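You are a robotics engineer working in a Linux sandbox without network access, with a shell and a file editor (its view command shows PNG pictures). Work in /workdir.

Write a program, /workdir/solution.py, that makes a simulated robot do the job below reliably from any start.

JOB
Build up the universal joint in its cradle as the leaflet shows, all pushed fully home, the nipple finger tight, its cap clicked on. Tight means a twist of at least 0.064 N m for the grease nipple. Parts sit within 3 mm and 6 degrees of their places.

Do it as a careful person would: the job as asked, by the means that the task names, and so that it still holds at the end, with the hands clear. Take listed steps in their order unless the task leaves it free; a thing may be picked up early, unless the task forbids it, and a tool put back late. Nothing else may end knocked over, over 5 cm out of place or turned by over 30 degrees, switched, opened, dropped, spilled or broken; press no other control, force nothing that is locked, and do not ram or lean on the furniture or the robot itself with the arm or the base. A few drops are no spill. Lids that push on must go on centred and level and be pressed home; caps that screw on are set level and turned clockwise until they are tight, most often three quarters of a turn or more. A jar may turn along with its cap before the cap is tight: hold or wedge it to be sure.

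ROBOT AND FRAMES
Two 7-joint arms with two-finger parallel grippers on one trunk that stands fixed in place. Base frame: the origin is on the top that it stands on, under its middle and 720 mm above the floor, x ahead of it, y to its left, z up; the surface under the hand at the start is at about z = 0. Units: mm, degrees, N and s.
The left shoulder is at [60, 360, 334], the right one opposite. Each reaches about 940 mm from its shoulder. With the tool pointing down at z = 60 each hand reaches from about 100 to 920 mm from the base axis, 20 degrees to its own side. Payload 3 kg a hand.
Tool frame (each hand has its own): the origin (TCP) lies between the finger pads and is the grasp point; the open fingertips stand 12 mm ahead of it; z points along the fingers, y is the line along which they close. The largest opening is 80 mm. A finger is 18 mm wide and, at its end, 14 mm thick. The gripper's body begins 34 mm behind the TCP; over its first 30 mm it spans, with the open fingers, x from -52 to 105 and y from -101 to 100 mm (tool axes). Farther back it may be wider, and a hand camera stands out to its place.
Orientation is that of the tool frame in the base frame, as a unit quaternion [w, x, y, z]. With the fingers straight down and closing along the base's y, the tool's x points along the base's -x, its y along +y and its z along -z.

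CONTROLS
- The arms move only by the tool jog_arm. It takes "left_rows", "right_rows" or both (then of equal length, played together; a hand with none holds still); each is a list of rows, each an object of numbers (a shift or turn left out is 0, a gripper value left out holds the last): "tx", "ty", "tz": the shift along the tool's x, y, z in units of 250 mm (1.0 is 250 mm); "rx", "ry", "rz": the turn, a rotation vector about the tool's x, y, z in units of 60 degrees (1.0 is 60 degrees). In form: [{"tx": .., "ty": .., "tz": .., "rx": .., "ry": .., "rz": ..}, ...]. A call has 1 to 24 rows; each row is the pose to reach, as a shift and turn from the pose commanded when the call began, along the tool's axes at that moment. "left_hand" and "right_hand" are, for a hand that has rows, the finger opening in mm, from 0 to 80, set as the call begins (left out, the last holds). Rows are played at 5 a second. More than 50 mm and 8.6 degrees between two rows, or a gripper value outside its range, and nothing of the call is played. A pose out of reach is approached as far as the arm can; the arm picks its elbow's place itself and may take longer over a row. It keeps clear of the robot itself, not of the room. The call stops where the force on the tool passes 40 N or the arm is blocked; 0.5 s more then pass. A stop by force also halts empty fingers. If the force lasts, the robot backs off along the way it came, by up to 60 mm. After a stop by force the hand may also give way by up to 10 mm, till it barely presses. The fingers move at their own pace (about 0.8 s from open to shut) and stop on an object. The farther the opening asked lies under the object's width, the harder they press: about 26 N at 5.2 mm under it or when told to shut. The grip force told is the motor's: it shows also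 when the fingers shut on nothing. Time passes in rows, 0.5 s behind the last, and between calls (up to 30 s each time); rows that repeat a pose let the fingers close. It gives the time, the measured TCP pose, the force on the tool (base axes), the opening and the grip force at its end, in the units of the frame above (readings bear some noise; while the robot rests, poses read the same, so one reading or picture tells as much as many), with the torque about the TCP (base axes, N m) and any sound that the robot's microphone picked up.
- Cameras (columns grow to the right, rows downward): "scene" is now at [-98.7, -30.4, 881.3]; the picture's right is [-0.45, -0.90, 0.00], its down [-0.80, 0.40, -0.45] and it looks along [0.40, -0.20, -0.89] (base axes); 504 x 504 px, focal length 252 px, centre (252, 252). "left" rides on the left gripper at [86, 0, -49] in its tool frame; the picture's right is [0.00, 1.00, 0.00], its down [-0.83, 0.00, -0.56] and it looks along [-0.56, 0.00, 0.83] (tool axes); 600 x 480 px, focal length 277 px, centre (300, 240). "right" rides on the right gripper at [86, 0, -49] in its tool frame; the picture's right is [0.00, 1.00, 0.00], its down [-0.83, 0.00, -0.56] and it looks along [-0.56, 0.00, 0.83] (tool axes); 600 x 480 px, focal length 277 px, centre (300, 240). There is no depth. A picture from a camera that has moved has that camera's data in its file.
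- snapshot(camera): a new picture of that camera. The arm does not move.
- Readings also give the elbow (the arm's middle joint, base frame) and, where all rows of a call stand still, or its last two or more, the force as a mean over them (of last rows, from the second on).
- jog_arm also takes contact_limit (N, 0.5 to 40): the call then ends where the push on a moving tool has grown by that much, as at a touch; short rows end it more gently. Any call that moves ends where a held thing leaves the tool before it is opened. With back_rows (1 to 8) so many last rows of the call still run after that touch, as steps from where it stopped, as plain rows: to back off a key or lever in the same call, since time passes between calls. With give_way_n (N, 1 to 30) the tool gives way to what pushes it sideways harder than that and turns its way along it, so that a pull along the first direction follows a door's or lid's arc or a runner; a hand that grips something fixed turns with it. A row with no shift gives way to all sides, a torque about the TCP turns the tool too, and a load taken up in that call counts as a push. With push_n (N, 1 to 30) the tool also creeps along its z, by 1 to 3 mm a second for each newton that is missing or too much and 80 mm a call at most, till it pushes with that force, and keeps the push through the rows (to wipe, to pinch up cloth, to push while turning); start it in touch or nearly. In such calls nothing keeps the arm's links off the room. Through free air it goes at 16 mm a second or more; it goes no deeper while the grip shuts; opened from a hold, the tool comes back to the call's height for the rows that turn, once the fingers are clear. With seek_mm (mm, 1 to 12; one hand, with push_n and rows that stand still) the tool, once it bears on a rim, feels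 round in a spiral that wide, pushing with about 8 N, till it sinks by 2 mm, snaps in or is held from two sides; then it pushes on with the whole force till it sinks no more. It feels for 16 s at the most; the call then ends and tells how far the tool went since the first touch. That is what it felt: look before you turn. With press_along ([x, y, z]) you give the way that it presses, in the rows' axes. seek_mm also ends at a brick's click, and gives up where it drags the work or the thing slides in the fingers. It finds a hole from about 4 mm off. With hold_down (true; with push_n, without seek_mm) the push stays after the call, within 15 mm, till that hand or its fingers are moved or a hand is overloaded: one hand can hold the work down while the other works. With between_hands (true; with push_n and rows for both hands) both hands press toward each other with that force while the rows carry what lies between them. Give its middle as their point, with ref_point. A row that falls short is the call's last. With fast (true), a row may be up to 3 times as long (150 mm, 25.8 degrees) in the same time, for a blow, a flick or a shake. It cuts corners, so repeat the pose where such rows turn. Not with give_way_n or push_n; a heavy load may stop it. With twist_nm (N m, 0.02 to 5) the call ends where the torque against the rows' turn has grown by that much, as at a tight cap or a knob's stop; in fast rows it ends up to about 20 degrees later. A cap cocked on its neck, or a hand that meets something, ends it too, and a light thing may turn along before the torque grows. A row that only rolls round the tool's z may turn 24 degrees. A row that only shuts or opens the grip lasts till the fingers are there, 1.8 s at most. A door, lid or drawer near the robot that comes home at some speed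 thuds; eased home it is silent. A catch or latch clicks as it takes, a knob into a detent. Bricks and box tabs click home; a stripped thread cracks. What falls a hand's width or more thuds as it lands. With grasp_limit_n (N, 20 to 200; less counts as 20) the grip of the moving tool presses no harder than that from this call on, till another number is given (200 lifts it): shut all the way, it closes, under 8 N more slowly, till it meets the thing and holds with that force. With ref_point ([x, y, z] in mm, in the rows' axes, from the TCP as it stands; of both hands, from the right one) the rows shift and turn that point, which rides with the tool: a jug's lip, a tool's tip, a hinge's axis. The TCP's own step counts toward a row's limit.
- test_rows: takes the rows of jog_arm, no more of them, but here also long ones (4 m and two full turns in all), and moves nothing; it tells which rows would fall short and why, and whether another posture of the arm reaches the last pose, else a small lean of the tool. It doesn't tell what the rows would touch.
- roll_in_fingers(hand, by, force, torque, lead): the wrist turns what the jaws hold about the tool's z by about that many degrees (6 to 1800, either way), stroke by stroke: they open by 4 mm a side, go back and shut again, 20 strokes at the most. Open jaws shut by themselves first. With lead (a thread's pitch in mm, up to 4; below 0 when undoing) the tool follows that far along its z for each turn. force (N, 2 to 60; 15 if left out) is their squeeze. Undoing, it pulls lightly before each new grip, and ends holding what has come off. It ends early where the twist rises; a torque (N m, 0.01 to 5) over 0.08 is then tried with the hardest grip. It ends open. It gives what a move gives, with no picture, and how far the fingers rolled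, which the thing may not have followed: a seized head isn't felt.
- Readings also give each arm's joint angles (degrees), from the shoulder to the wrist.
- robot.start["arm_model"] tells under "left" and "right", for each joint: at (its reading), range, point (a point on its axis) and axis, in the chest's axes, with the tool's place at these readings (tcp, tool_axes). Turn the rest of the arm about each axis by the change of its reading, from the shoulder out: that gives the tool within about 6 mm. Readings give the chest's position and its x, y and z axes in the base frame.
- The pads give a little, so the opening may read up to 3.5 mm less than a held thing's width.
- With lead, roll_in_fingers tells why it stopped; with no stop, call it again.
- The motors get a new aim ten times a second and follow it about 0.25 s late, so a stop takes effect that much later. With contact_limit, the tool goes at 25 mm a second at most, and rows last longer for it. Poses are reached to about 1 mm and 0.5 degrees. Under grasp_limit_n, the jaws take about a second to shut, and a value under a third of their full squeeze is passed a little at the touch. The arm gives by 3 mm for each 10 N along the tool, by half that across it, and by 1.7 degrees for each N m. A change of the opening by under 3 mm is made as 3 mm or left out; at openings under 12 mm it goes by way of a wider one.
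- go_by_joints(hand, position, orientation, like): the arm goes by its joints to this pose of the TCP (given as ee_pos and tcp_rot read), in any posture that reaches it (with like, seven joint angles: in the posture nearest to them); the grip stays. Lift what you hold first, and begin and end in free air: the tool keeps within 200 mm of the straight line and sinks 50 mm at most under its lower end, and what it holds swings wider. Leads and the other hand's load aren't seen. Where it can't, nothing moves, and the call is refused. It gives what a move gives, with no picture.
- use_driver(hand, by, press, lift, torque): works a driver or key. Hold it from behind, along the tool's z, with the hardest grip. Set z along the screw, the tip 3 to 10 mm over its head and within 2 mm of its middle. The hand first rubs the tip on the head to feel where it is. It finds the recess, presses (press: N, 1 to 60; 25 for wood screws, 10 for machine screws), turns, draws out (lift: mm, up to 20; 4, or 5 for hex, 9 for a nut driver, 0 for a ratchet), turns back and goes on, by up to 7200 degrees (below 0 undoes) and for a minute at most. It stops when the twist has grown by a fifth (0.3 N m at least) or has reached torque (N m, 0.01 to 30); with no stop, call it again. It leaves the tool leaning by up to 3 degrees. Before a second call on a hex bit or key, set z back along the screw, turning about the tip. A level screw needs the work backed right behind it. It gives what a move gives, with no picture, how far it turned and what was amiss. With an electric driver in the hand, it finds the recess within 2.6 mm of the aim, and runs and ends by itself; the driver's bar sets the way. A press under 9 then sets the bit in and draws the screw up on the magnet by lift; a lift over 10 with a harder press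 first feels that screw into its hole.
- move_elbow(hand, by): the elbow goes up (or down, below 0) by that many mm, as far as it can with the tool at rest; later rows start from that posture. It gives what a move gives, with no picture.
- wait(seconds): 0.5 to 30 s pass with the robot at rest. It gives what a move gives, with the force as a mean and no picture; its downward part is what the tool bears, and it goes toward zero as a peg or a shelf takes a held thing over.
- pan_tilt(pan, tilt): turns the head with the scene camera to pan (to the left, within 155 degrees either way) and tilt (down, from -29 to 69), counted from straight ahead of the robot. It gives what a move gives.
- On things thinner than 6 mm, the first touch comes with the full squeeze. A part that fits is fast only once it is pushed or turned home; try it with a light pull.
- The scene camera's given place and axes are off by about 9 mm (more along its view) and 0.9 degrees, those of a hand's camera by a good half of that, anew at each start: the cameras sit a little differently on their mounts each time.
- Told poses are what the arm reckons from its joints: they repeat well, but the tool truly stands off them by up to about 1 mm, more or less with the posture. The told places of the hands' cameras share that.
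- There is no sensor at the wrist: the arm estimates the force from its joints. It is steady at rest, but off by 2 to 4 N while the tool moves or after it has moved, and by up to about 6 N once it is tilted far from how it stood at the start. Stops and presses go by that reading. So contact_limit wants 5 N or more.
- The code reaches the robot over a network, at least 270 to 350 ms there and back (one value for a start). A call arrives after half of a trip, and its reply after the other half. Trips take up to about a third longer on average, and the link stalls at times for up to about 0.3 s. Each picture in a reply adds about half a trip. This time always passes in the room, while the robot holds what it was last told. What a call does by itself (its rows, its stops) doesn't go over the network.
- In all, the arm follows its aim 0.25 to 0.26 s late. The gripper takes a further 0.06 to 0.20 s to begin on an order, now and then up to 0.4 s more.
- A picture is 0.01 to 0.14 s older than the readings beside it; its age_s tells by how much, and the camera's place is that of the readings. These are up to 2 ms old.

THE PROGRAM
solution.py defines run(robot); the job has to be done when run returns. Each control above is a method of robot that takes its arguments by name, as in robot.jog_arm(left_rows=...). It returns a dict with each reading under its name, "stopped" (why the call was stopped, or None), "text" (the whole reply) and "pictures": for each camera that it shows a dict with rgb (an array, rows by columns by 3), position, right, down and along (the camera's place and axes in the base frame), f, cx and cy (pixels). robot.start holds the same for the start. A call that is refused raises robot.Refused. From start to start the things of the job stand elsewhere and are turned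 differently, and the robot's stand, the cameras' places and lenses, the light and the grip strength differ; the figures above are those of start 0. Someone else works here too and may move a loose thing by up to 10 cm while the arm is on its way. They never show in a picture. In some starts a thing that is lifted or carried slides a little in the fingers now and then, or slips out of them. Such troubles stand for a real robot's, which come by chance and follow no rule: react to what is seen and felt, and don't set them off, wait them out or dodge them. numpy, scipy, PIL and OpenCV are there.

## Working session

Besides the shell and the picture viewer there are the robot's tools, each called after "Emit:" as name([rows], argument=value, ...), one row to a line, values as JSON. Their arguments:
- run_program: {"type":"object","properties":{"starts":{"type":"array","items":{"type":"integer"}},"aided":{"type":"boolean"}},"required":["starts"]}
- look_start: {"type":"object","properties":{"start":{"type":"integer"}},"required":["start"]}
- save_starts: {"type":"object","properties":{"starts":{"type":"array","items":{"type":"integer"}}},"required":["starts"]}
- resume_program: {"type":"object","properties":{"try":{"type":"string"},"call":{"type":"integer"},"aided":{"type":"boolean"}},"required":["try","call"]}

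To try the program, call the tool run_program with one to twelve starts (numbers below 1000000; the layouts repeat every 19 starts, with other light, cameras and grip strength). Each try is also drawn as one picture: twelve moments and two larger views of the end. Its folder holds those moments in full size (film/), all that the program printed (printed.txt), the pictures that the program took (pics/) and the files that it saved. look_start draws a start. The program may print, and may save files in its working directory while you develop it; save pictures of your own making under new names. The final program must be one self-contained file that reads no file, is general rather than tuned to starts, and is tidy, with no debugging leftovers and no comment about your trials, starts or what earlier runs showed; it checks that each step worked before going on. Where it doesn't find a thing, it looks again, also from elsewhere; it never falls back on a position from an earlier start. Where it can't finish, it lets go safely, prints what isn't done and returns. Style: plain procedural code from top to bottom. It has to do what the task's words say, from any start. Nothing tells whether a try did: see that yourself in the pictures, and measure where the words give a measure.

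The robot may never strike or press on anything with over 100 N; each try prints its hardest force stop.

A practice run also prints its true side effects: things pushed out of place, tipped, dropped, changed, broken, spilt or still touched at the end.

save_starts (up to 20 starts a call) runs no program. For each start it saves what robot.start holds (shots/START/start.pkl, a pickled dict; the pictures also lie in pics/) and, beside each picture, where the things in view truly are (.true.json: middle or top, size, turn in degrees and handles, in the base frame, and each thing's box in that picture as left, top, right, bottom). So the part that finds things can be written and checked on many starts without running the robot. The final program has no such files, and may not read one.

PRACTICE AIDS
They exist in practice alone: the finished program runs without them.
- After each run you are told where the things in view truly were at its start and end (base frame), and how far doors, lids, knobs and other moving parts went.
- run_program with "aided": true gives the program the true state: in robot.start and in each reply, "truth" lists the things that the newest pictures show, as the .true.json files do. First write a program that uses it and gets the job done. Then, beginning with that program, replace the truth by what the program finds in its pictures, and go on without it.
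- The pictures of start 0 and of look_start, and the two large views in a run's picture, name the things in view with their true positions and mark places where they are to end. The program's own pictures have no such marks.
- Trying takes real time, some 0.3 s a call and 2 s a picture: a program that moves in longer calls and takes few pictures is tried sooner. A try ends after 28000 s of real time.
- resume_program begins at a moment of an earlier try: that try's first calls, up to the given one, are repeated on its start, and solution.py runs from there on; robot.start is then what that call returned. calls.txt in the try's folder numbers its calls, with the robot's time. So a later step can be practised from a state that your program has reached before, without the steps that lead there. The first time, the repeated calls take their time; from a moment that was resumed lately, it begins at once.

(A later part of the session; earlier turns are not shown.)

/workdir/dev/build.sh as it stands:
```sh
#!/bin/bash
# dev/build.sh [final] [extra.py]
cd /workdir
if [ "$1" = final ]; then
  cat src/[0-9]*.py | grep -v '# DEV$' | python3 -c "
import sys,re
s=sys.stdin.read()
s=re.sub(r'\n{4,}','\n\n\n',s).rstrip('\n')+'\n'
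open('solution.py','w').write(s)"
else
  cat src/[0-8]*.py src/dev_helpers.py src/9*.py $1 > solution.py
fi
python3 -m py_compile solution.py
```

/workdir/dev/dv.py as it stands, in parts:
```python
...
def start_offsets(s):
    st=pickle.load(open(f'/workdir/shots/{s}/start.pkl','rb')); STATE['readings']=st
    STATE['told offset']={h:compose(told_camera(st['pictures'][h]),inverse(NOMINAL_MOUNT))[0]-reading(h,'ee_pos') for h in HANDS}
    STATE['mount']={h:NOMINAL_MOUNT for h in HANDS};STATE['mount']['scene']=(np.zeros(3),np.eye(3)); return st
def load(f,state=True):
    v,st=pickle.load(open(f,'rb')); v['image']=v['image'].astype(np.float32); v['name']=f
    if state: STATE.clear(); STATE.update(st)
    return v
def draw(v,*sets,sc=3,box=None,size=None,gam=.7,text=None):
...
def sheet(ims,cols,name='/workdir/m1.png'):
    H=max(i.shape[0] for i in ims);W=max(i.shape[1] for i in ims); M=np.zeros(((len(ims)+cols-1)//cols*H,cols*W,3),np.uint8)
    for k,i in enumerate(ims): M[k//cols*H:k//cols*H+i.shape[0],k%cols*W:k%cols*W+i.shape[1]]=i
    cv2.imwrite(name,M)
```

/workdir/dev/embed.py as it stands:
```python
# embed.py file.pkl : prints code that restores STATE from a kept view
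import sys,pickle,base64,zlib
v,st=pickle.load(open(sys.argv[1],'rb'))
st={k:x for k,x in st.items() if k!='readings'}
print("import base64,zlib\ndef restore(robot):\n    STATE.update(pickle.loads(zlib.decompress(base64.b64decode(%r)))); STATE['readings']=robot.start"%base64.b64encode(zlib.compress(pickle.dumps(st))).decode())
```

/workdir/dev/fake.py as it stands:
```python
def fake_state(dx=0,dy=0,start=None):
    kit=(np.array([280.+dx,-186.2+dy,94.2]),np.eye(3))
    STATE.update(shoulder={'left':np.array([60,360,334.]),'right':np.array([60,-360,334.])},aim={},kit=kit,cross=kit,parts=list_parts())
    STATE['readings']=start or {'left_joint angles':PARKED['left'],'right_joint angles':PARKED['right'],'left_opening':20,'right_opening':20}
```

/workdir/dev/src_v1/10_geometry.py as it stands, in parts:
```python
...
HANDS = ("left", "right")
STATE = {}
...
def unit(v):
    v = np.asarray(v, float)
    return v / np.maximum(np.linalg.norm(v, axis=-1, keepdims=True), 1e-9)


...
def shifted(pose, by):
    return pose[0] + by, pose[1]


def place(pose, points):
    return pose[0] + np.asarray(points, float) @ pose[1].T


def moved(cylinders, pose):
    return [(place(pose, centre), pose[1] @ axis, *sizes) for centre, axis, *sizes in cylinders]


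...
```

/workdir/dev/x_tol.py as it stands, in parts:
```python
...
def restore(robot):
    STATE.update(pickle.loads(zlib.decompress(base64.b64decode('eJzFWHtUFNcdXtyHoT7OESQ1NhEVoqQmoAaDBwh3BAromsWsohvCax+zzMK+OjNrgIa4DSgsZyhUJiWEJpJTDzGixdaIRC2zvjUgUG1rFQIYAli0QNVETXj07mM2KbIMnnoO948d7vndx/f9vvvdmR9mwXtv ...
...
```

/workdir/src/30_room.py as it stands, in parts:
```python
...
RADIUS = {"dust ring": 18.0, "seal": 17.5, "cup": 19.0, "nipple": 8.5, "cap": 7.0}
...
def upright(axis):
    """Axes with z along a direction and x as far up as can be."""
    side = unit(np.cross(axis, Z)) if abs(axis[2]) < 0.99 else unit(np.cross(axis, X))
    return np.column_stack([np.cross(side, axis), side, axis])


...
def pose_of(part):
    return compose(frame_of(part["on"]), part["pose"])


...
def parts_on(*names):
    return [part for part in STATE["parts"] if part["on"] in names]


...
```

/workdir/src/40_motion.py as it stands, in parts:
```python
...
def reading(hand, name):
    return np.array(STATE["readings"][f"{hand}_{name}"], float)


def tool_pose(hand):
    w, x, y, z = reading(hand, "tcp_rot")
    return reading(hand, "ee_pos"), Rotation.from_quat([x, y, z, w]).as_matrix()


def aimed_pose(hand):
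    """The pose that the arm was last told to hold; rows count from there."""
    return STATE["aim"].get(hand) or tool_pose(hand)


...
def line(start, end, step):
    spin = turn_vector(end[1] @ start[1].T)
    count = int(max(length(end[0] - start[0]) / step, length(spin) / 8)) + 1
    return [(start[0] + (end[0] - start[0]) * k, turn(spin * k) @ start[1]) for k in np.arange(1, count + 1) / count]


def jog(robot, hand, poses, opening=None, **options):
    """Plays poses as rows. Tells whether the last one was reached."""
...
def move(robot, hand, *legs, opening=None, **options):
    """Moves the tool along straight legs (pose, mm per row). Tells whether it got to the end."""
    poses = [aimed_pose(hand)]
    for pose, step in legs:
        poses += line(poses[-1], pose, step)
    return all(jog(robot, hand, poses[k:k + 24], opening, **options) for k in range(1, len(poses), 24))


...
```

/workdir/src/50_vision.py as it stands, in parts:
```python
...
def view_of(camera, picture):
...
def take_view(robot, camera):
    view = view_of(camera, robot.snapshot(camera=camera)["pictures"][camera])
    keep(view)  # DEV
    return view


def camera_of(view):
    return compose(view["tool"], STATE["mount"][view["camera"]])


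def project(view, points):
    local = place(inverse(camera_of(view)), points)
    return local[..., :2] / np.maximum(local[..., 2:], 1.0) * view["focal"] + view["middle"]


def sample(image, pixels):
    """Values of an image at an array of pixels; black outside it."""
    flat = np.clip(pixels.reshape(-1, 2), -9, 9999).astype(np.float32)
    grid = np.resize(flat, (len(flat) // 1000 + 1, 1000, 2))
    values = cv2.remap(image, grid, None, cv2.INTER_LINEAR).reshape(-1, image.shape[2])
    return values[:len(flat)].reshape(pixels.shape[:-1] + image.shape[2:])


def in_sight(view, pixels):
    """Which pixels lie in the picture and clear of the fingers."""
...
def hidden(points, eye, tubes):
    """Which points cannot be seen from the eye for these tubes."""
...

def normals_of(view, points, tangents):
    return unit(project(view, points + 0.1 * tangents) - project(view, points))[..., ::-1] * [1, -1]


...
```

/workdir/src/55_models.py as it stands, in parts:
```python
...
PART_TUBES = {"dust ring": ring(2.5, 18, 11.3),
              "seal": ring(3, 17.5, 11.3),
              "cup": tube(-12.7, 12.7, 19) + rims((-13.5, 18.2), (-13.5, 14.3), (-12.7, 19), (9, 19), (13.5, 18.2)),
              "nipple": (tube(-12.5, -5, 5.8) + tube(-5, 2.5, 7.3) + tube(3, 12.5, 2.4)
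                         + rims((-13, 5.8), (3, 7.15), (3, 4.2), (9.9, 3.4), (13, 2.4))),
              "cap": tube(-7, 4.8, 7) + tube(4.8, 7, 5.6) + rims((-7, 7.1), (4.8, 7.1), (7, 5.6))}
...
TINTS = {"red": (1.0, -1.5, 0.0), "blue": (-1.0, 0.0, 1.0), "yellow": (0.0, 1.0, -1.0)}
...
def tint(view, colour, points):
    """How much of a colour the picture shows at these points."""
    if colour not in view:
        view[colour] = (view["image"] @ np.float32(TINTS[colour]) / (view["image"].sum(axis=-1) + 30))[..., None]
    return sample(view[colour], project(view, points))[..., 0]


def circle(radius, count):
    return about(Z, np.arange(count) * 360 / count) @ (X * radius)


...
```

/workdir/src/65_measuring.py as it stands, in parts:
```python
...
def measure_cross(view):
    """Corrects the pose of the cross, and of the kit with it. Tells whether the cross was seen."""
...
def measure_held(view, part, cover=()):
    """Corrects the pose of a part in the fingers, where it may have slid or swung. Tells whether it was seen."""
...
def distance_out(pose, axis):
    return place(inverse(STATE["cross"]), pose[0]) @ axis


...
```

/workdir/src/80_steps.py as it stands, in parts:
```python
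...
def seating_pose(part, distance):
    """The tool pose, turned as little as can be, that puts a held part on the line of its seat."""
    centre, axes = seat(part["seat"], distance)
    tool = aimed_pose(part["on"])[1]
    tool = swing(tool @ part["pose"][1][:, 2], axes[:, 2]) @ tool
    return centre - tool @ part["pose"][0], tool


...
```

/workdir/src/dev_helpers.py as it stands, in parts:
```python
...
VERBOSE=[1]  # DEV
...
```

```bash
cd /workdir; grep -v "^   jog" runs/023_start10/printed.txt | cut -c1-150
```

```text
   cross v1 [ 330.36 -235.31   93.17] [ 0.04 -0.09 -1.  ] 0.61
   held v1 seal 1 [-0.02  0.   -0.01] 1.0 [ 0.42 -0.04]
try -2 -2 8 0 real off [-1.8 -0.3 -1.8] to 61.6 off [-1.1 -0.2 -1.2] F [ 2.5  6.8 -0.6] False 121.1
try -1 -2 8 0 real off [-1.1 -0.3 -2.1] to 62.3 off [-0.8 -0.1 -1.2] F [-0.   2.8  2.6] True 127.5
try 0 -2 8 0 real off [ 0.4 -0.3 -2.6] to 63.0 off [-0.2  0.1 -1.8] F [0.7 2.2 0.3] True 132.9
try 1 -2 8 0 real off [ 1.2  0.6 -2.5] to 63.0 off [ 0.9 -0.2 -2. ] F [1.  1.  1.8] True 138.7
try 2 -2 8 0 real off [ 2.1  0.3 -2.9] to 63.5 off [ 1.4  0.1 -1.7] F [ 0.   1.  -0.6] True 144.2
try -2 -1 8 0 real off [-0.6  0.  -2.1] to 61.7 off [-0.8 -0.1 -1.5] F [1.6 6.7 0.2] False 150.4
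try -1 -1 8 0 real off [ 0.6  0.2 -1.9] to 58.9 off [-0.1  0.  -1.3] F [0.7 3.8 1.8] False 156.6
try 0 -1 8 0 real off [ 0.6  0.7 -1.8] to 58.0 off [ 1.   0.  -1.4] F [-0.9  4.2  3.1] False 162.9
try 1 -1 8 0 real off [ 1.8  0.5 -2. ] to 63.6 off [ 1.4 -0.  -1.4] F [1.2 0.1 0.7] True 168.8
try 2 -1 8 0 real off [ 2.6 -0.1 -1.3] to 57.5 off [ 1.9  0.2 -1.1] F [-2.5  2.3  2. ] False 174.7
try -2 0 8 0 real off [-1.   0.2 -0.6] to 61.6 off [-1.   0.  -0.6] F [ 0.1  2.1 -0.5] True 181.2
try -1 0 8 0 real off [-1.3  0.4  0.1] to 61.5 off [-1.2  0.  -0.7] F [0.7 2.  0. ] True 187.2
try 0 0 8 0 real off [-0.1 -0.2  0.4] to 62.6 off [-0.3  0.   0.2] F [-1.4  0.9 -0.9] True 192.7
try 1 0 8 0 real off [1.7 0.3 0.6] to 63.2 off [ 1.  0. -0.] F [ 0.7  0.6 -1. ] True 198.1
try 2 0 8 0 real off [2.7 0.5 0.5] to 64.5 off [1.7 0.  0.1] F [ 0.1  2.1 -0.9] True 203.3
try -2 1 8 0 real off [-1.2  0.   1.6] to 63.6 off [-1.3 -0.1  1.2] F [-0.8  1.6  0.5] True 208.7
try -1 1 8 0 real off [-0.9  0.6  1.5] to 63.2 off [-0.7  0.1  0.8] F [0.5 2.1 0.5] True 214.1
try 0 1 8 0 real off [-0.2 -0.2  0.9] to 63.3 off [-0.5 -0.1  0.6] F [-0.3  1.7  1. ] True 219.6
try 1 1 8 0 real off [1.3 0.8 1.7] to 64.9 off [ 1.1 -0.   1.7] F [-0.9  1.2 -0.4] True 224.6
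try 2 1 8 0 real off [2.2 0.3 1.2] to 65.1 off [2.1 0.2 1. ] F [-0.1  0.6  0.6] True 229.4
try -2 2 8 0 real off [-1.5 -0.4  1.8] to 63.6 off [-1.6 -0.2  1.1] F [-0.6 -0.8 -1.9] True 235.0
try -1 2 8 0 real off [-0.9  0.3  2.8] to 64.8 off [-1.3  0.   2.5] F [-0.6  0.7 -0.6] True 240.1
try 0 2 8 0 real off [-0.2  1.   3.2] to 65.1 off [-0.4 -0.1  2.2] F [-0.5  0.8  0.1] True 245.0
try 1 2 8 0 real off [1.4 0.5 2.4] to 65.0 off [1.1 0.1 2. ] F [-1.   1.2 -0.6] True 249.8
try 2 2 8 0 real off [ 2.7 -0.1  2.2] to 66.0 off [ 2.3 -0.   2.4] F [-0.4  0.7 -0.4] True 254.4
   cross v2 [ 330.44 -235.93   92.92] [ 0.06 -0.21 -1.1 ] 0.53
   held v2 seal 1 [ 0.17 -0.    0.14] 0.25 [0.27 0.01]
   held v2 seal 223 [ 0.09 -0.    1.57] 0.5 [ 0.23 -0.04]
   held v2 seal 983 [ 0.09 -0.    1.57] 0.5 [ 0.23 -0.04]
```

```bash
cd /workdir; python3 dev/embed.py runs/022_start10/v018.pkl > dev/x_tol.py; cat >> dev/x_tol.py <<'EOF'
def run(robot):
    restore(robot); VERBOSE[0]=0
    hand='left'; part=parts_on(hand)[0]; axis=part['seat']
    view=take_view(robot,hand); measure_cross(view); measure_held(view,part)
    R=aimed_pose(hand)[1]
    def attempt(dx,dz,mode,r=1.5):
        off=R@[dx+.5,0,dz-1.3]
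        a,b,c=(shifted(seating_pose(part,d),off) for d in (70,67,57.3))
        move(robot,hand,(a,3),(b,2.6))
        p0=tool_pose(hand)[0]; f0=reading(hand,'wrist_force'); t0=STATE['readings']['t']
        if mode=='dither':
            L=line(b,c,0.42)
            poses=[shifted(p,R@[np.cos(k*1.57),0,np.sin(k*1.57)]*r*min(1,(len(L)-1-k)/4)) for k,p in enumerate(L)]
            jog(robot,hand,poses,contact_limit=12)
        elif mode=='rock':
            L=line(b,c,0.42)
            poses=[(p[0]+R@[np.cos(k*1.05),0,np.sin(k*1.05)]*r*min(1,(len(L)-1-k)/4),p[1]) for k,p in enumerate(L)]
            jog(robot,hand,poses,contact_limit=12)
        elif mode=='give':
            jog(robot,hand,line(b,c,0.7),give_way_n=2)
        elif mode=='seek':
            d=R.T@unit(c[0]-b[0])
            jog(robot,hand,[b]*3,push_n=5,seek_mm=2.5,press_along=d.round(3).tolist()); STATE['aim'][hand]=None
            print(STATE['readings']['text'][-300:])
        if part['on']!=hand: raise SystemExit
        print('try',dx,dz,mode,r,'real off',(R.T@(p0-b[0])+[dx,0,dz]).round(1),'to',distance_out(pose_of(part),axis).round(1),'off',(R.T@(tool_pose(hand)[0]-seating_pose(part,distance_out(pose_of(part),axis))[0])).round(1),'F',(R.T@(reading(hand,'wrist_force')-f0)).round(1),bool(STATE['readings']['stopped']),round(STATE['readings']['t']-t0,1))
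        a=shifted(seating_pose(part,70),R@[.5,0,-1.3]); move(robot,hand,(shifted(seating_pose(part,distance_out(pose_of(part),axis)),R@[.5,0,-1.3]),3),(a,3))
    for mode in ('dither','rock','give'):
        for dx,dz in ((0,1.5),(1.5,0),(0,-1.5),(-1.5,0)):
            attempt(dx,dz,mode)
        view=take_view(robot,hand); measure_cross(view); measure_held(view,part)
    attempt(0,1.5,'seek'); attempt(1.5,-1,'seek')
    view=take_view(robot,hand); measure_cross(view); measure_held(view,part)
EOF
dev/build.sh dev/x_tol.py
```

```text
(no output)
```

Emit:
resume_program(try="022_start10", call=64, aided=true)

```text
start 10: the program ran to its end; ended at 235 s after 47 calls; force stops 0; side effects: uj seal2 is still touched; picture: runs/024_start10/film.png
truly, at the start (base frame, mm): needle cup middle [265.0, -385.0, 34.0], turned -90.0 degrees; dust ring middle [371.0, -87.0, 33.0], turned -90.0 degrees; rubber seal middle [371.0, -7.0, 33.0], turned -90.0 degrees; needle cup middle [350.0, -385.0, 34.0], turned -90.0 degrees; dust ring middle [429.0, -87.0, 33.0], turned -90.0 degrees; rubber seal middle [429.0, -7.0, 33.0], turned -90.0 degrees; needle cup middle [350.0, -465.0, 34.0], turned -90.0 degrees; grease nipple middle [435.0, -386.0, 33.0], turned -90.0 degrees; dust cap middle [499.0, -458.0, 7.0], turned -71.0 degrees; new filter element middle [420.0, 116.0, 50.0], turned -90.0 degrees; wing nut middle [350.0, 291.0, 157.0], turned -90.0 degrees; filter cover middle [350.0, 291.0, 106.0], turned -90.0 degrees; lorry joint cross middle [330.0, -236.0, 94.0], turned -90.0 degrees; pebble middle [655.0, -16.0, 4.0], turned -71.0 degrees; scrap tin middle [290.0, 116.0, 33.0], turned -90.0 degrees; pebble middle [650.0, -77.0, 5.0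], turned 53.0 degrees
truly, at the end (base frame, mm): rubber seal middle [255.0, -7.0, 33.0], turned -90.0 degrees; needle cup middle [265.0, -385.0, 34.0], turned -90.0 degrees; dust ring middle [313.0, -87.0, 33.0], turned -90.0 degrees; rubber seal middle [313.0, -7.0, 33.0], turned -90.0 degrees; needle cup middle [265.0, -465.0, 34.0], turned -90.0 degrees; dust ring middle [296.0, -235.0, 94.0], turned 86.0 degrees; rubber seal middle [259.0, -235.0, 94.0], turned 85.0 degrees; needle cup middle [350.0, -385.0, 34.0], turned -90.0 degrees; dust ring middle [429.0, -87.0, 33.0], turned -90.0 degrees; rubber seal middle [429.0, -7.0, 33.0], turned -90.0 degrees; needle cup middle [350.0, -465.0, 34.0], turned -90.0 degrees; grease nipple middle [435.0, -386.0, 33.0], turned -90.0 degrees; dust cap middle [499.0, -458.0, 7.0], turned -71.0 degrees; lorry joint cross middle [330.0, -236.0, 94.0], turned -91.0 degrees; joint board middle [350.0, -236.0, 50.0], turned -90.0 degrees; flange nut middle [542.0, -275.0, 7.0], turned 0.0 degrees
 real off [1.5 0.3 0.2] to 57.4 off [ 1.9 -0.  -1.1] F [-0.1  0.7  0.2] False 5.6
try 0 -1.5 rock 1.5 real off [ 0.1  0.2 -0.9] to 58.0 off [ 0.7  0.  -2. ] F [-0.5  3.   3.8] False 5.6
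try -1.5 0 rock 1.5 real off [-1.3  0.  -0.2] to 58.4 off [ 0.  -0.  -0.7] F [ 4.1  2.1 -1.1] False 5.6
   cross v3 [ 330.29 -235.06   93.2 ] [ 0.05 -0.09 -1.59] 0.6
   held v3 seal 1 [ 0.03 -0.    0.03] 0.62 [ 0.26 -0.04]
try 0 1.5 give 1.5 real off [0.3 0.2 1.9] to 58.2 off [ 2.1 -0.1 -0.2] F [ 2.7  3.  -1.7] False 3.7
try 1.5 0 give 1.5 real off [1.6 0.1 0.5] to 58.4 off [ 1.7 -0.  -0.9] F [0.3 2.  0.9] False 3.6
try 0 -1.5 give 1.5 real off [ 0.3  0.3 -1.5] to 62.1 off [ 0.9 -0.4 -0.8] F [1.9 6.3 3. ] False 3.7
try -1.5 0 give 1.5 real off [-1.5  0.4  0.1] to 61.7 off [ 0.4 -0.4 -0.6] F [ 1.6  6.7 -0.5] False 3.6
   cross v4 [ 330.39 -235.32   93.04] [ 0.05 -0.07 -1.03] 0.61
   held v4 seal 1 [ 0.17 -0.    0.14] 0.5 [ 0.22 -0.05]
   held v4 seal 223 [-0.93 -0.    1.56] 0.5 [ 0.22 -0.05]
   held v4 seal 983 [-0.93 -0.    1.56] 0.5 [ 0.22 -0.05]
   jog l 223.7 [277.1, -213.5, 98.1] e [13.3, -0.9, 0.3, 1.8] F [-2.9, -0.6, 1.1] op 5.5 34.4 J [39, 35, 31, 113, -27, 38, -185]  {'the left tool went since the first touch': [10.1, -0.2, 0.7]} stopped in row 3 (left hand): it sank and bears again, or is held from
l went since the first touch: [10.1, -0.2, 0.7]
chest position: [0.1, 0.1, 334.0]
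chest axes: [[1.0, 0.0, 0.0], [0.0, 1.0, 0.0], [0.0, 0.0, 1.0]]
head pan, tilt: [-25.6, 60.6]
stopped in row 3 (left hand): it sank and bears again, or is held from two sides; the commanded pose is now the measured one
try 0 1.5 seek 1.5 real off [0.7 0.7 1.7] to 54.1 off [ 1.3 -0.4 -0.7] F [ 2.2  3.6 -0.9] True 4.4
   jog l 232.2 [277.6, -213.5, 98.7] e [13.8, 0.5, -1.0, 1.0] F [-2.2, -0.4, -0.5] op 5.5 33.9 J [39, 35, 31, 113, -28, 39, -185]  {'the left tool went since the first touch': [11.2, 0.0, -0.7]} stopped in row 3 (left hand): it sank and bears again, or is held from
l went since the first touch: [11.2, 0.0, -0.7]
chest position: [0.1, 0.1, 334.0]
chest axes: [[1.0, 0.0, 0.0], [0.0, 1.0, 0.0], [0.0, 0.0, 1.0]]
head pan, tilt: [-25.6, 60.6]
stopped in row 3 (left hand): it sank and bears again, or is held from two sides; the commanded pose is now the measured one
try 1.5 -1 seek 1.5 real off [ 1.6 -0.5 -1.1] to 53.5 off [ 1.2 -0.3 -1. ] F [-0.1  2.1  1.5] True 4.9
   cross v5 [ 330.46 -235.27   93.09] [ 0.09 -0.03 -0.8 ] 0.5
   held v5 seal 1 [ 0.22 -0.    0.18] 0.62 [ 0.26 -0.05]
```

```bash
cd /workdir; grep -v "^   jog" runs/024_start10/printed.txt | cut -c1-300
```

```text
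   cross v1 [ 330.36 -235.32   93.17] [ 0.04 -0.08 -1.01] 0.61
   held v1 seal 1 [-0.01  0.   -0.01] 1.0 [ 0.43 -0.05]
try 0 1.5 dither 1.5 real off [0.3 0.1 2. ] to 56.8 off [ 0.6  0.  -0.3] F [ 1.4 -0.2 -0. ] False 5.6
try 1.5 0 dither 1.5 real off [ 1.5 -0.1  0.8] to 57.5 off [ 2.2  0.  -1.2] F [ 1.1 -1.2  2.4] False 5.6
try 0 -1.5 dither 1.5 real off [ 0.2  0.4 -1.3] to 57.6 off [ 0.8  0.  -1.5] F [-1.5  1.7 -0.2] False 5.6
try -1.5 0 dither 1.5 real off [-1.4 -0.3  0.4] to 58.3 off [-0.1  0.  -1. ] F [ 1.9 -0.7  0.1] False 5.7
   cross v2 [ 330.27 -235.44   93.01] [ 0.04 -0.08 -1.25] 0.6
   held v2 seal 1 [ 0.2  -0.    0.17] 0.75 [ 0.34 -0.05]
try 0 1.5 rock 1.5 real off [-0.   0.2  1.5] to 58.0 off [ 0.8 -0.  -0.4] F [1.2 2.1 1.3] False 5.6
try 1.5 0 rock 1.5 real off [1.5 0.3 0.2] to 57.4 off [ 1.9 -0.  -1.1] F [-0.1  0.7  0.2] False 5.6
try 0 -1.5 rock 1.5 real off [ 0.1  0.2 -0.9] to 58.0 off [ 0.7  0.  -2. ] F [-0.5  3.   3.8] False 5.6
try -1.5 0 rock 1.5 real off [-1.3  0.  -0.2] to 58.4 off [ 0.  -0.  -0.7] F [ 4.1  2.1 -1.1] False 5.6
   cross v3 [ 330.29 -235.06   93.2 ] [ 0.05 -0.09 -1.59] 0.6
   held v3 seal 1 [ 0.03 -0.    0.03] 0.62 [ 0.26 -0.04]
try 0 1.5 give 1.5 real off [0.3 0.2 1.9] to 58.2 off [ 2.1 -0.1 -0.2] F [ 2.7  3.  -1.7] False 3.7
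try 1.5 0 give 1.5 real off [1.6 0.1 0.5] to 58.4 off [ 1.7 -0.  -0.9] F [0.3 2.  0.9] False 3.6
try 0 -1.5 give 1.5 real off [ 0.3  0.3 -1.5] to 62.1 off [ 0.9 -0.4 -0.8] F [1.9 6.3 3. ] False 3.7
try -1.5 0 give 1.5 real off [-1.5  0.4  0.1] to 61.7 off [ 0.4 -0.4 -0.6] F [ 1.6  6.7 -0.5] False 3.6
   cross v4 [ 330.39 -235.32   93.04] [ 0.05 -0.07 -1.03] 0.61
   held v4 seal 1 [ 0.17 -0.    0.14] 0.5 [ 0.22 -0.05]
   held v4 seal 223 [-0.93 -0.    1.56] 0.5 [ 0.22 -0.05]
   held v4 seal 983 [-0.93 -0.    1.56] 0.5 [ 0.22 -0.05]
l went since the first touch: [10.1, -0.2, 0.7]
chest position: [0.1, 0.1, 334.0]
chest axes: [[1.0, 0.0, 0.0], [0.0, 1.0, 0.0], [0.0, 0.0, 1.0]]
head pan, tilt: [-25.6, 60.6]
stopped in row 3 (left hand): it sank and bears again, or is held from two sides; the commanded pose is now the measured one
try 0 1.5 seek 1.5 real off [0.7 0.7 1.7] to 54.1 off [ 1.3 -0.4 -0.7] F [ 2.2  3.6 -0.9] True 4.4
l went since the first touch: [11.2, 0.0, -0.7]
chest position: [0.1, 0.1, 334.0]
chest axes: [[1.0, 0.0, 0.0], [0.0, 1.0, 0.0], [0.0, 0.0, 1.0]]
head pan, tilt: [-25.6, 60.6]
stopped in row 3 (left hand): it sank and bears again, or is held from two sides; the commanded pose is now the measured one
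try 1.5 -1 seek 1.5 real off [ 1.6 -0.5 -1.1] to 53.5 off [ 1.2 -0.3 -1. ] F [-0.1  2.1  1.5] True 4.9
   cross v5 [ 330.46 -235.27   93.09] [ 0.09 -0.03 -0.8 ] 0.5
   held v5 seal 1 [ 0.22 -0.    0.18] 0.62 [ 0.26 -0.05]
```

```bash
cd /workdir; cat >> src/50_vision.py <<'EOF'
EOF
python3 - <<'EOF'
s=open('/workdir/src/50_vision.py').read()
s=s.replace('''def normals_of(view, points, tangents):''','''def skin(view, tubes, cover=()):
    """Points spread over what can be seen of the surfaces of the tubes."""
    points = []
    for centre, axis, half, outer, inner in tubes:
        rings = [(half * k, outer) for k in (-0.6, 0, 0.6)] + [(half * k, (outer + inner) / 2) for k in (-1, 1)]
        points += [place((centre, upright(axis)), circle(radius, 20) + Z * z) for z, radius in rings if half]
    points, eye = np.vstack(points), camera_of(view)[0]
    shrunk = [(centre, axis, half, outer - 0.4, inner) for centre, axis, half, outer, inner in tubes]
    grazing = hidden(points + unit(points - eye) * 1.0, eye, tubes)
    return points[in_sight(view, project(view, points)) & ~hidden(points, eye, shrunk + list(cover)) & grazing]


def normals_of(view, points, tangents):''')
open('/workdir/src/50_vision.py','w').write(s)
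EOF
cat > dev/t_col.py <<'EOF'
exec(open('/workdir/dev/dv.py').read())
TINTS.update(hue=(1,-2,1),sat=(1,0,-1))
import re
for d in sorted(glob.glob('/workdir/runs/018*')+glob.glob('/workdir/runs/022*')):
    txt=open(d+'/printed.txt').read()
    for m in re.finditer(r'resting v(\d+) (dust ring|seal|cup|nipple|cap) \[([^\]]*)\]',txt):
        v=load(f'{d}/v{int(m[1]):03d}.pkl'); kind=m[2]; c=np.array(m[3].split(),float)
        pose=(c,upright(X) if kind in ('dust ring','seal','cup') else np.eye(3))
        P=skin(v,moved(PART_TUBES[kind],pose))
        eye,ax=camera_of(v); O=c+circle(RADIUS[kind]+14,24)@ax.T
        print(d[-9:],m[1],'%-9s'%kind,len(P),*[f"{n} in {np.percentile(tint(v,n,P),[20,50,80]).round(2)} out {np.percentile(tint(v,n,O),[20,50,80]).round(2)}" for n in ('hue','sat')])
EOF
python3 dev/t_col.py
```

```text
18_start3 9 dust ring 27 hue in [-0.1  -0.06 -0.01] out [0.   0.01 0.01] sat in [0.27 0.33 0.37] out [0.18 0.19 0.2 ]
18_start4 11 dust ring 24 hue in [-0.11 -0.09 -0.05] out [-0.01 -0.01 -0.  ] sat in [0.24 0.31 0.34] out [0.15 0.17 0.18]
2_start10 9 dust ring 30 hue in [-0.09 -0.06 -0.  ] out [-0.01 -0.01 -0.  ] sat in [0.3  0.34 0.38] out [0.18 0.19 0.2 ]
2_start10 16 seal      28 hue in [0.31 0.36 0.39] out [-0.01 -0.    0.  ] sat in [0.44 0.49 0.52] out [0.19 0.2  0.21]
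2_start10 21 seal      29 hue in [0.32 0.36 0.41] out [-0.01 -0.    0.  ] sat in [0.42 0.47 0.54] out [0.17 0.19 0.21]
2_start10 28 cup       44 hue in [-0.02 -0.01  0.01] out [-0.01 -0.01 -0.  ] sat in [0.08 0.16 0.18] out [0.04 0.18 0.2 ]
2_start10 33 nipple    83 hue in [-0.12 -0.11 -0.09] out [-0.02 -0.02 -0.02] sat in [0.26 0.28 0.36] out [0.14 0.14 0.14]
2_start10 41 cap       79 hue in [-0.21 -0.19 -0.16] out [-0.03 -0.03 -0.03] sat in [0.27 0.28 0.34] out [-0.02 -0.01  0.14]
22_start2 13 dust ring 24 hue in [-0.1  -0.08 -0.05] out [-0.01 -0.01 -0.  ] sat in [0.29 0.32 0.34] out [0.16 0.17 0.19]
22_start3 9 dust ring 27 hue in [-0.1  -0.06 -0.02] out [0.   0.01 0.01] sat in [0.29 0.33 0.37] out [0.18 0.19 0.2 ]
22_start3 16 seal      28 hue in [0.25 0.31 0.36] out [0.   0.01 0.01] sat in [0.36 0.43 0.49] out [0.18 0.19 0.2 ]
22_start3 17 seal      27 hue in [0.29 0.32 0.4 ] out [0.01 0.01 0.01] sat in [0.4  0.45 0.51] out [0.19 0.19 0.2 ]
22_start3 18 seal      27 hue in [0.29 0.33 0.4 ] out [0.01 0.01 0.02] sat in [0.39 0.43 0.53] out [0.17 0.19 0.2 ]
22_start3 25 cup       50 hue in [-0.01  0.01  0.02] out [-0.    0.01  0.01] sat in [0.07 0.15 0.16] out [0.14 0.2  0.21]
22_start3 30 nipple    119 hue in [-0.07 -0.03  0.07] out [-0.01  0.01  0.04] sat in [0.29 0.37 0.43] out [0.03 0.16 0.2 ]
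22_start3 38 cap       85 hue in [-0.16 -0.13 -0.1 ] out [-0.01  0.    0.01] sat in [0.29 0.33 0.38] out [0.05 0.06 0.21]
22_start4 13 dust ring 24 hue in [-0.1  -0.09 -0.03] out [-0.01 -0.01 -0.01] sat in [0.28 0.32 0.35] out [0.16 0.17 0.18]
22_start4 22 seal      27 hue in [0.02 0.06 0.08] out [-0.01 -0.   -0.  ] sat in [0.18 0.21 0.23] out [0.16 0.17 0.17]
22_start4 24 seal      26 hue in [0.31 0.35 0.41] out [-0.01 -0.    0.  ] sat in [0.39 0.45 0.52] out [0.16 0.17 0.18]
22_start4 25 seal      27 hue in [0.04 0.06 0.25] out [-0.01 -0.    0.  ] sat in [0.12 0.17 0.34] out [0.14 0.15 0.16]
22_start4 26 seal      28 hue in [-0.    0.07  0.3 ] out [-0.01 -0.   -0.  ] sat in [0.16 0.19 0.4 ] out [0.15 0.16 0.17]
22_start4 27 seal      24 hue in [-0.    0.07  0.35] out [-0.01 -0.    0.01] sat in [0.11 0.17 0.44] out [0.16 0.18 0.19]
```

```bash
cd /workdir; cat > dev/t_wb.py <<'EOF'
exec(open('/workdir/dev/dv.py').read())
ims=[]
for s in list(range(22))+[23]:
    st=start_offsets(s); row=''
    for h in HANDS:
        v=view_of(h,st['pictures'][h])
        P=place(v['tool'],[(x,side*(40+y),z) for side in (-1,1) for x,y,z in ((9.5,16,-14),(9.5,18,-18),(9.5,20,-22),(9.5,20,-26))])
        c=np.median(sample(v['image'],project(v,P)),axis=0)
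        row+=' %s %s y %.3f r %.3f |'%(h[0],c.round(),c@TINTS['yellow']/(c.sum()+30),c@TINTS['red']/(c.sum()+30))
        if s<4: ims.append(draw(v,P,sc=.66,gam=1))
    print(s,row)
sheet(ims,4)
EOF
python3 dev/t_wb.py
```

```text
0  l [171. 166. 155.] y 0.021 r -0.150 | r [154. 151. 134.] y 0.036 r -0.154 |
1  l [130. 110.  86.] y 0.067 r -0.098 | r [159. 164. 164.] y -0.002 r -0.166 |
2  l [208. 212. 215.] y -0.005 r -0.165 | r [231. 245. 254.] y -0.012 r -0.179 |
3  l [162. 157. 155.] y 0.004 r -0.147 | r [221. 225. 230.] y -0.008 r -0.165 |
4  l [162. 163. 167.] y -0.009 r -0.158 | r [216. 233. 242.] y -0.013 r -0.185 |
5  l [236. 231. 231.] y 0.001 r -0.153 | r [136. 128. 112.] y 0.041 r -0.138 |
6  l [178. 165. 154.] y 0.021 r -0.133 | r [129. 122. 118.] y 0.010 r -0.137 |
7  l [200. 184. 171.] y 0.023 r -0.131 | r [211. 205. 201.] y 0.007 r -0.150 |
8  l [194. 189. 180.] y 0.015 r -0.150 | r [230. 233. 233.] y -0.001 r -0.164 |
9  l [133. 117. 103.] y 0.036 r -0.109 | r [111.  99.  87.] y 0.037 r -0.115 |
10  l [247. 246. 241.] y 0.006 r -0.158 | r [183. 195. 202.] y -0.011 r -0.180 |
11  l [170. 172. 165.] y 0.013 r -0.163 | r [108.  96.  85.] y 0.036 r -0.115 |
12  l [197. 184. 171.] y 0.022 r -0.136 | r [179. 175. 165.] y 0.020 r -0.153 |
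13  l [202. 200. 194.] y 0.009 r -0.156 | r [226. 213. 207.] y 0.010 r -0.139 |
14  l [166. 171. 167.] y 0.006 r -0.168 | r [189. 182. 168.] y 0.024 r -0.146 |
15  l [122. 118. 107.] y 0.027 r -0.145 | r [203. 202. 205.] y -0.005 r -0.156 |
16  l [188. 198. 201.] y -0.006 r -0.175 | r [117. 122. 115.] y 0.018 r -0.172 |
17  l [197. 202. 209.] y -0.011 r -0.166 | r [188. 192. 202.] y -0.016 r -0.163 |
18  l [178. 186. 188.] y -0.003 r -0.174 | r [215. 219. 225.] y -0.009 r -0.164 |
19  l [200. 190. 180.] y 0.016 r -0.141 | r [209. 207. 207.] y 0.000 r -0.155 |
20  l [219. 202. 186.] y 0.025 r -0.131 | r [166. 161. 153.] y 0.016 r -0.147 |
21  l [237. 226. 216.] y 0.014 r -0.144 | r [144. 142. 137.] y 0.010 r -0.153 |
23  l [212. 203. 200.] y 0.005 r -0.145 | r [196. 198. 190.] y 0.012 r -0.164 |
```

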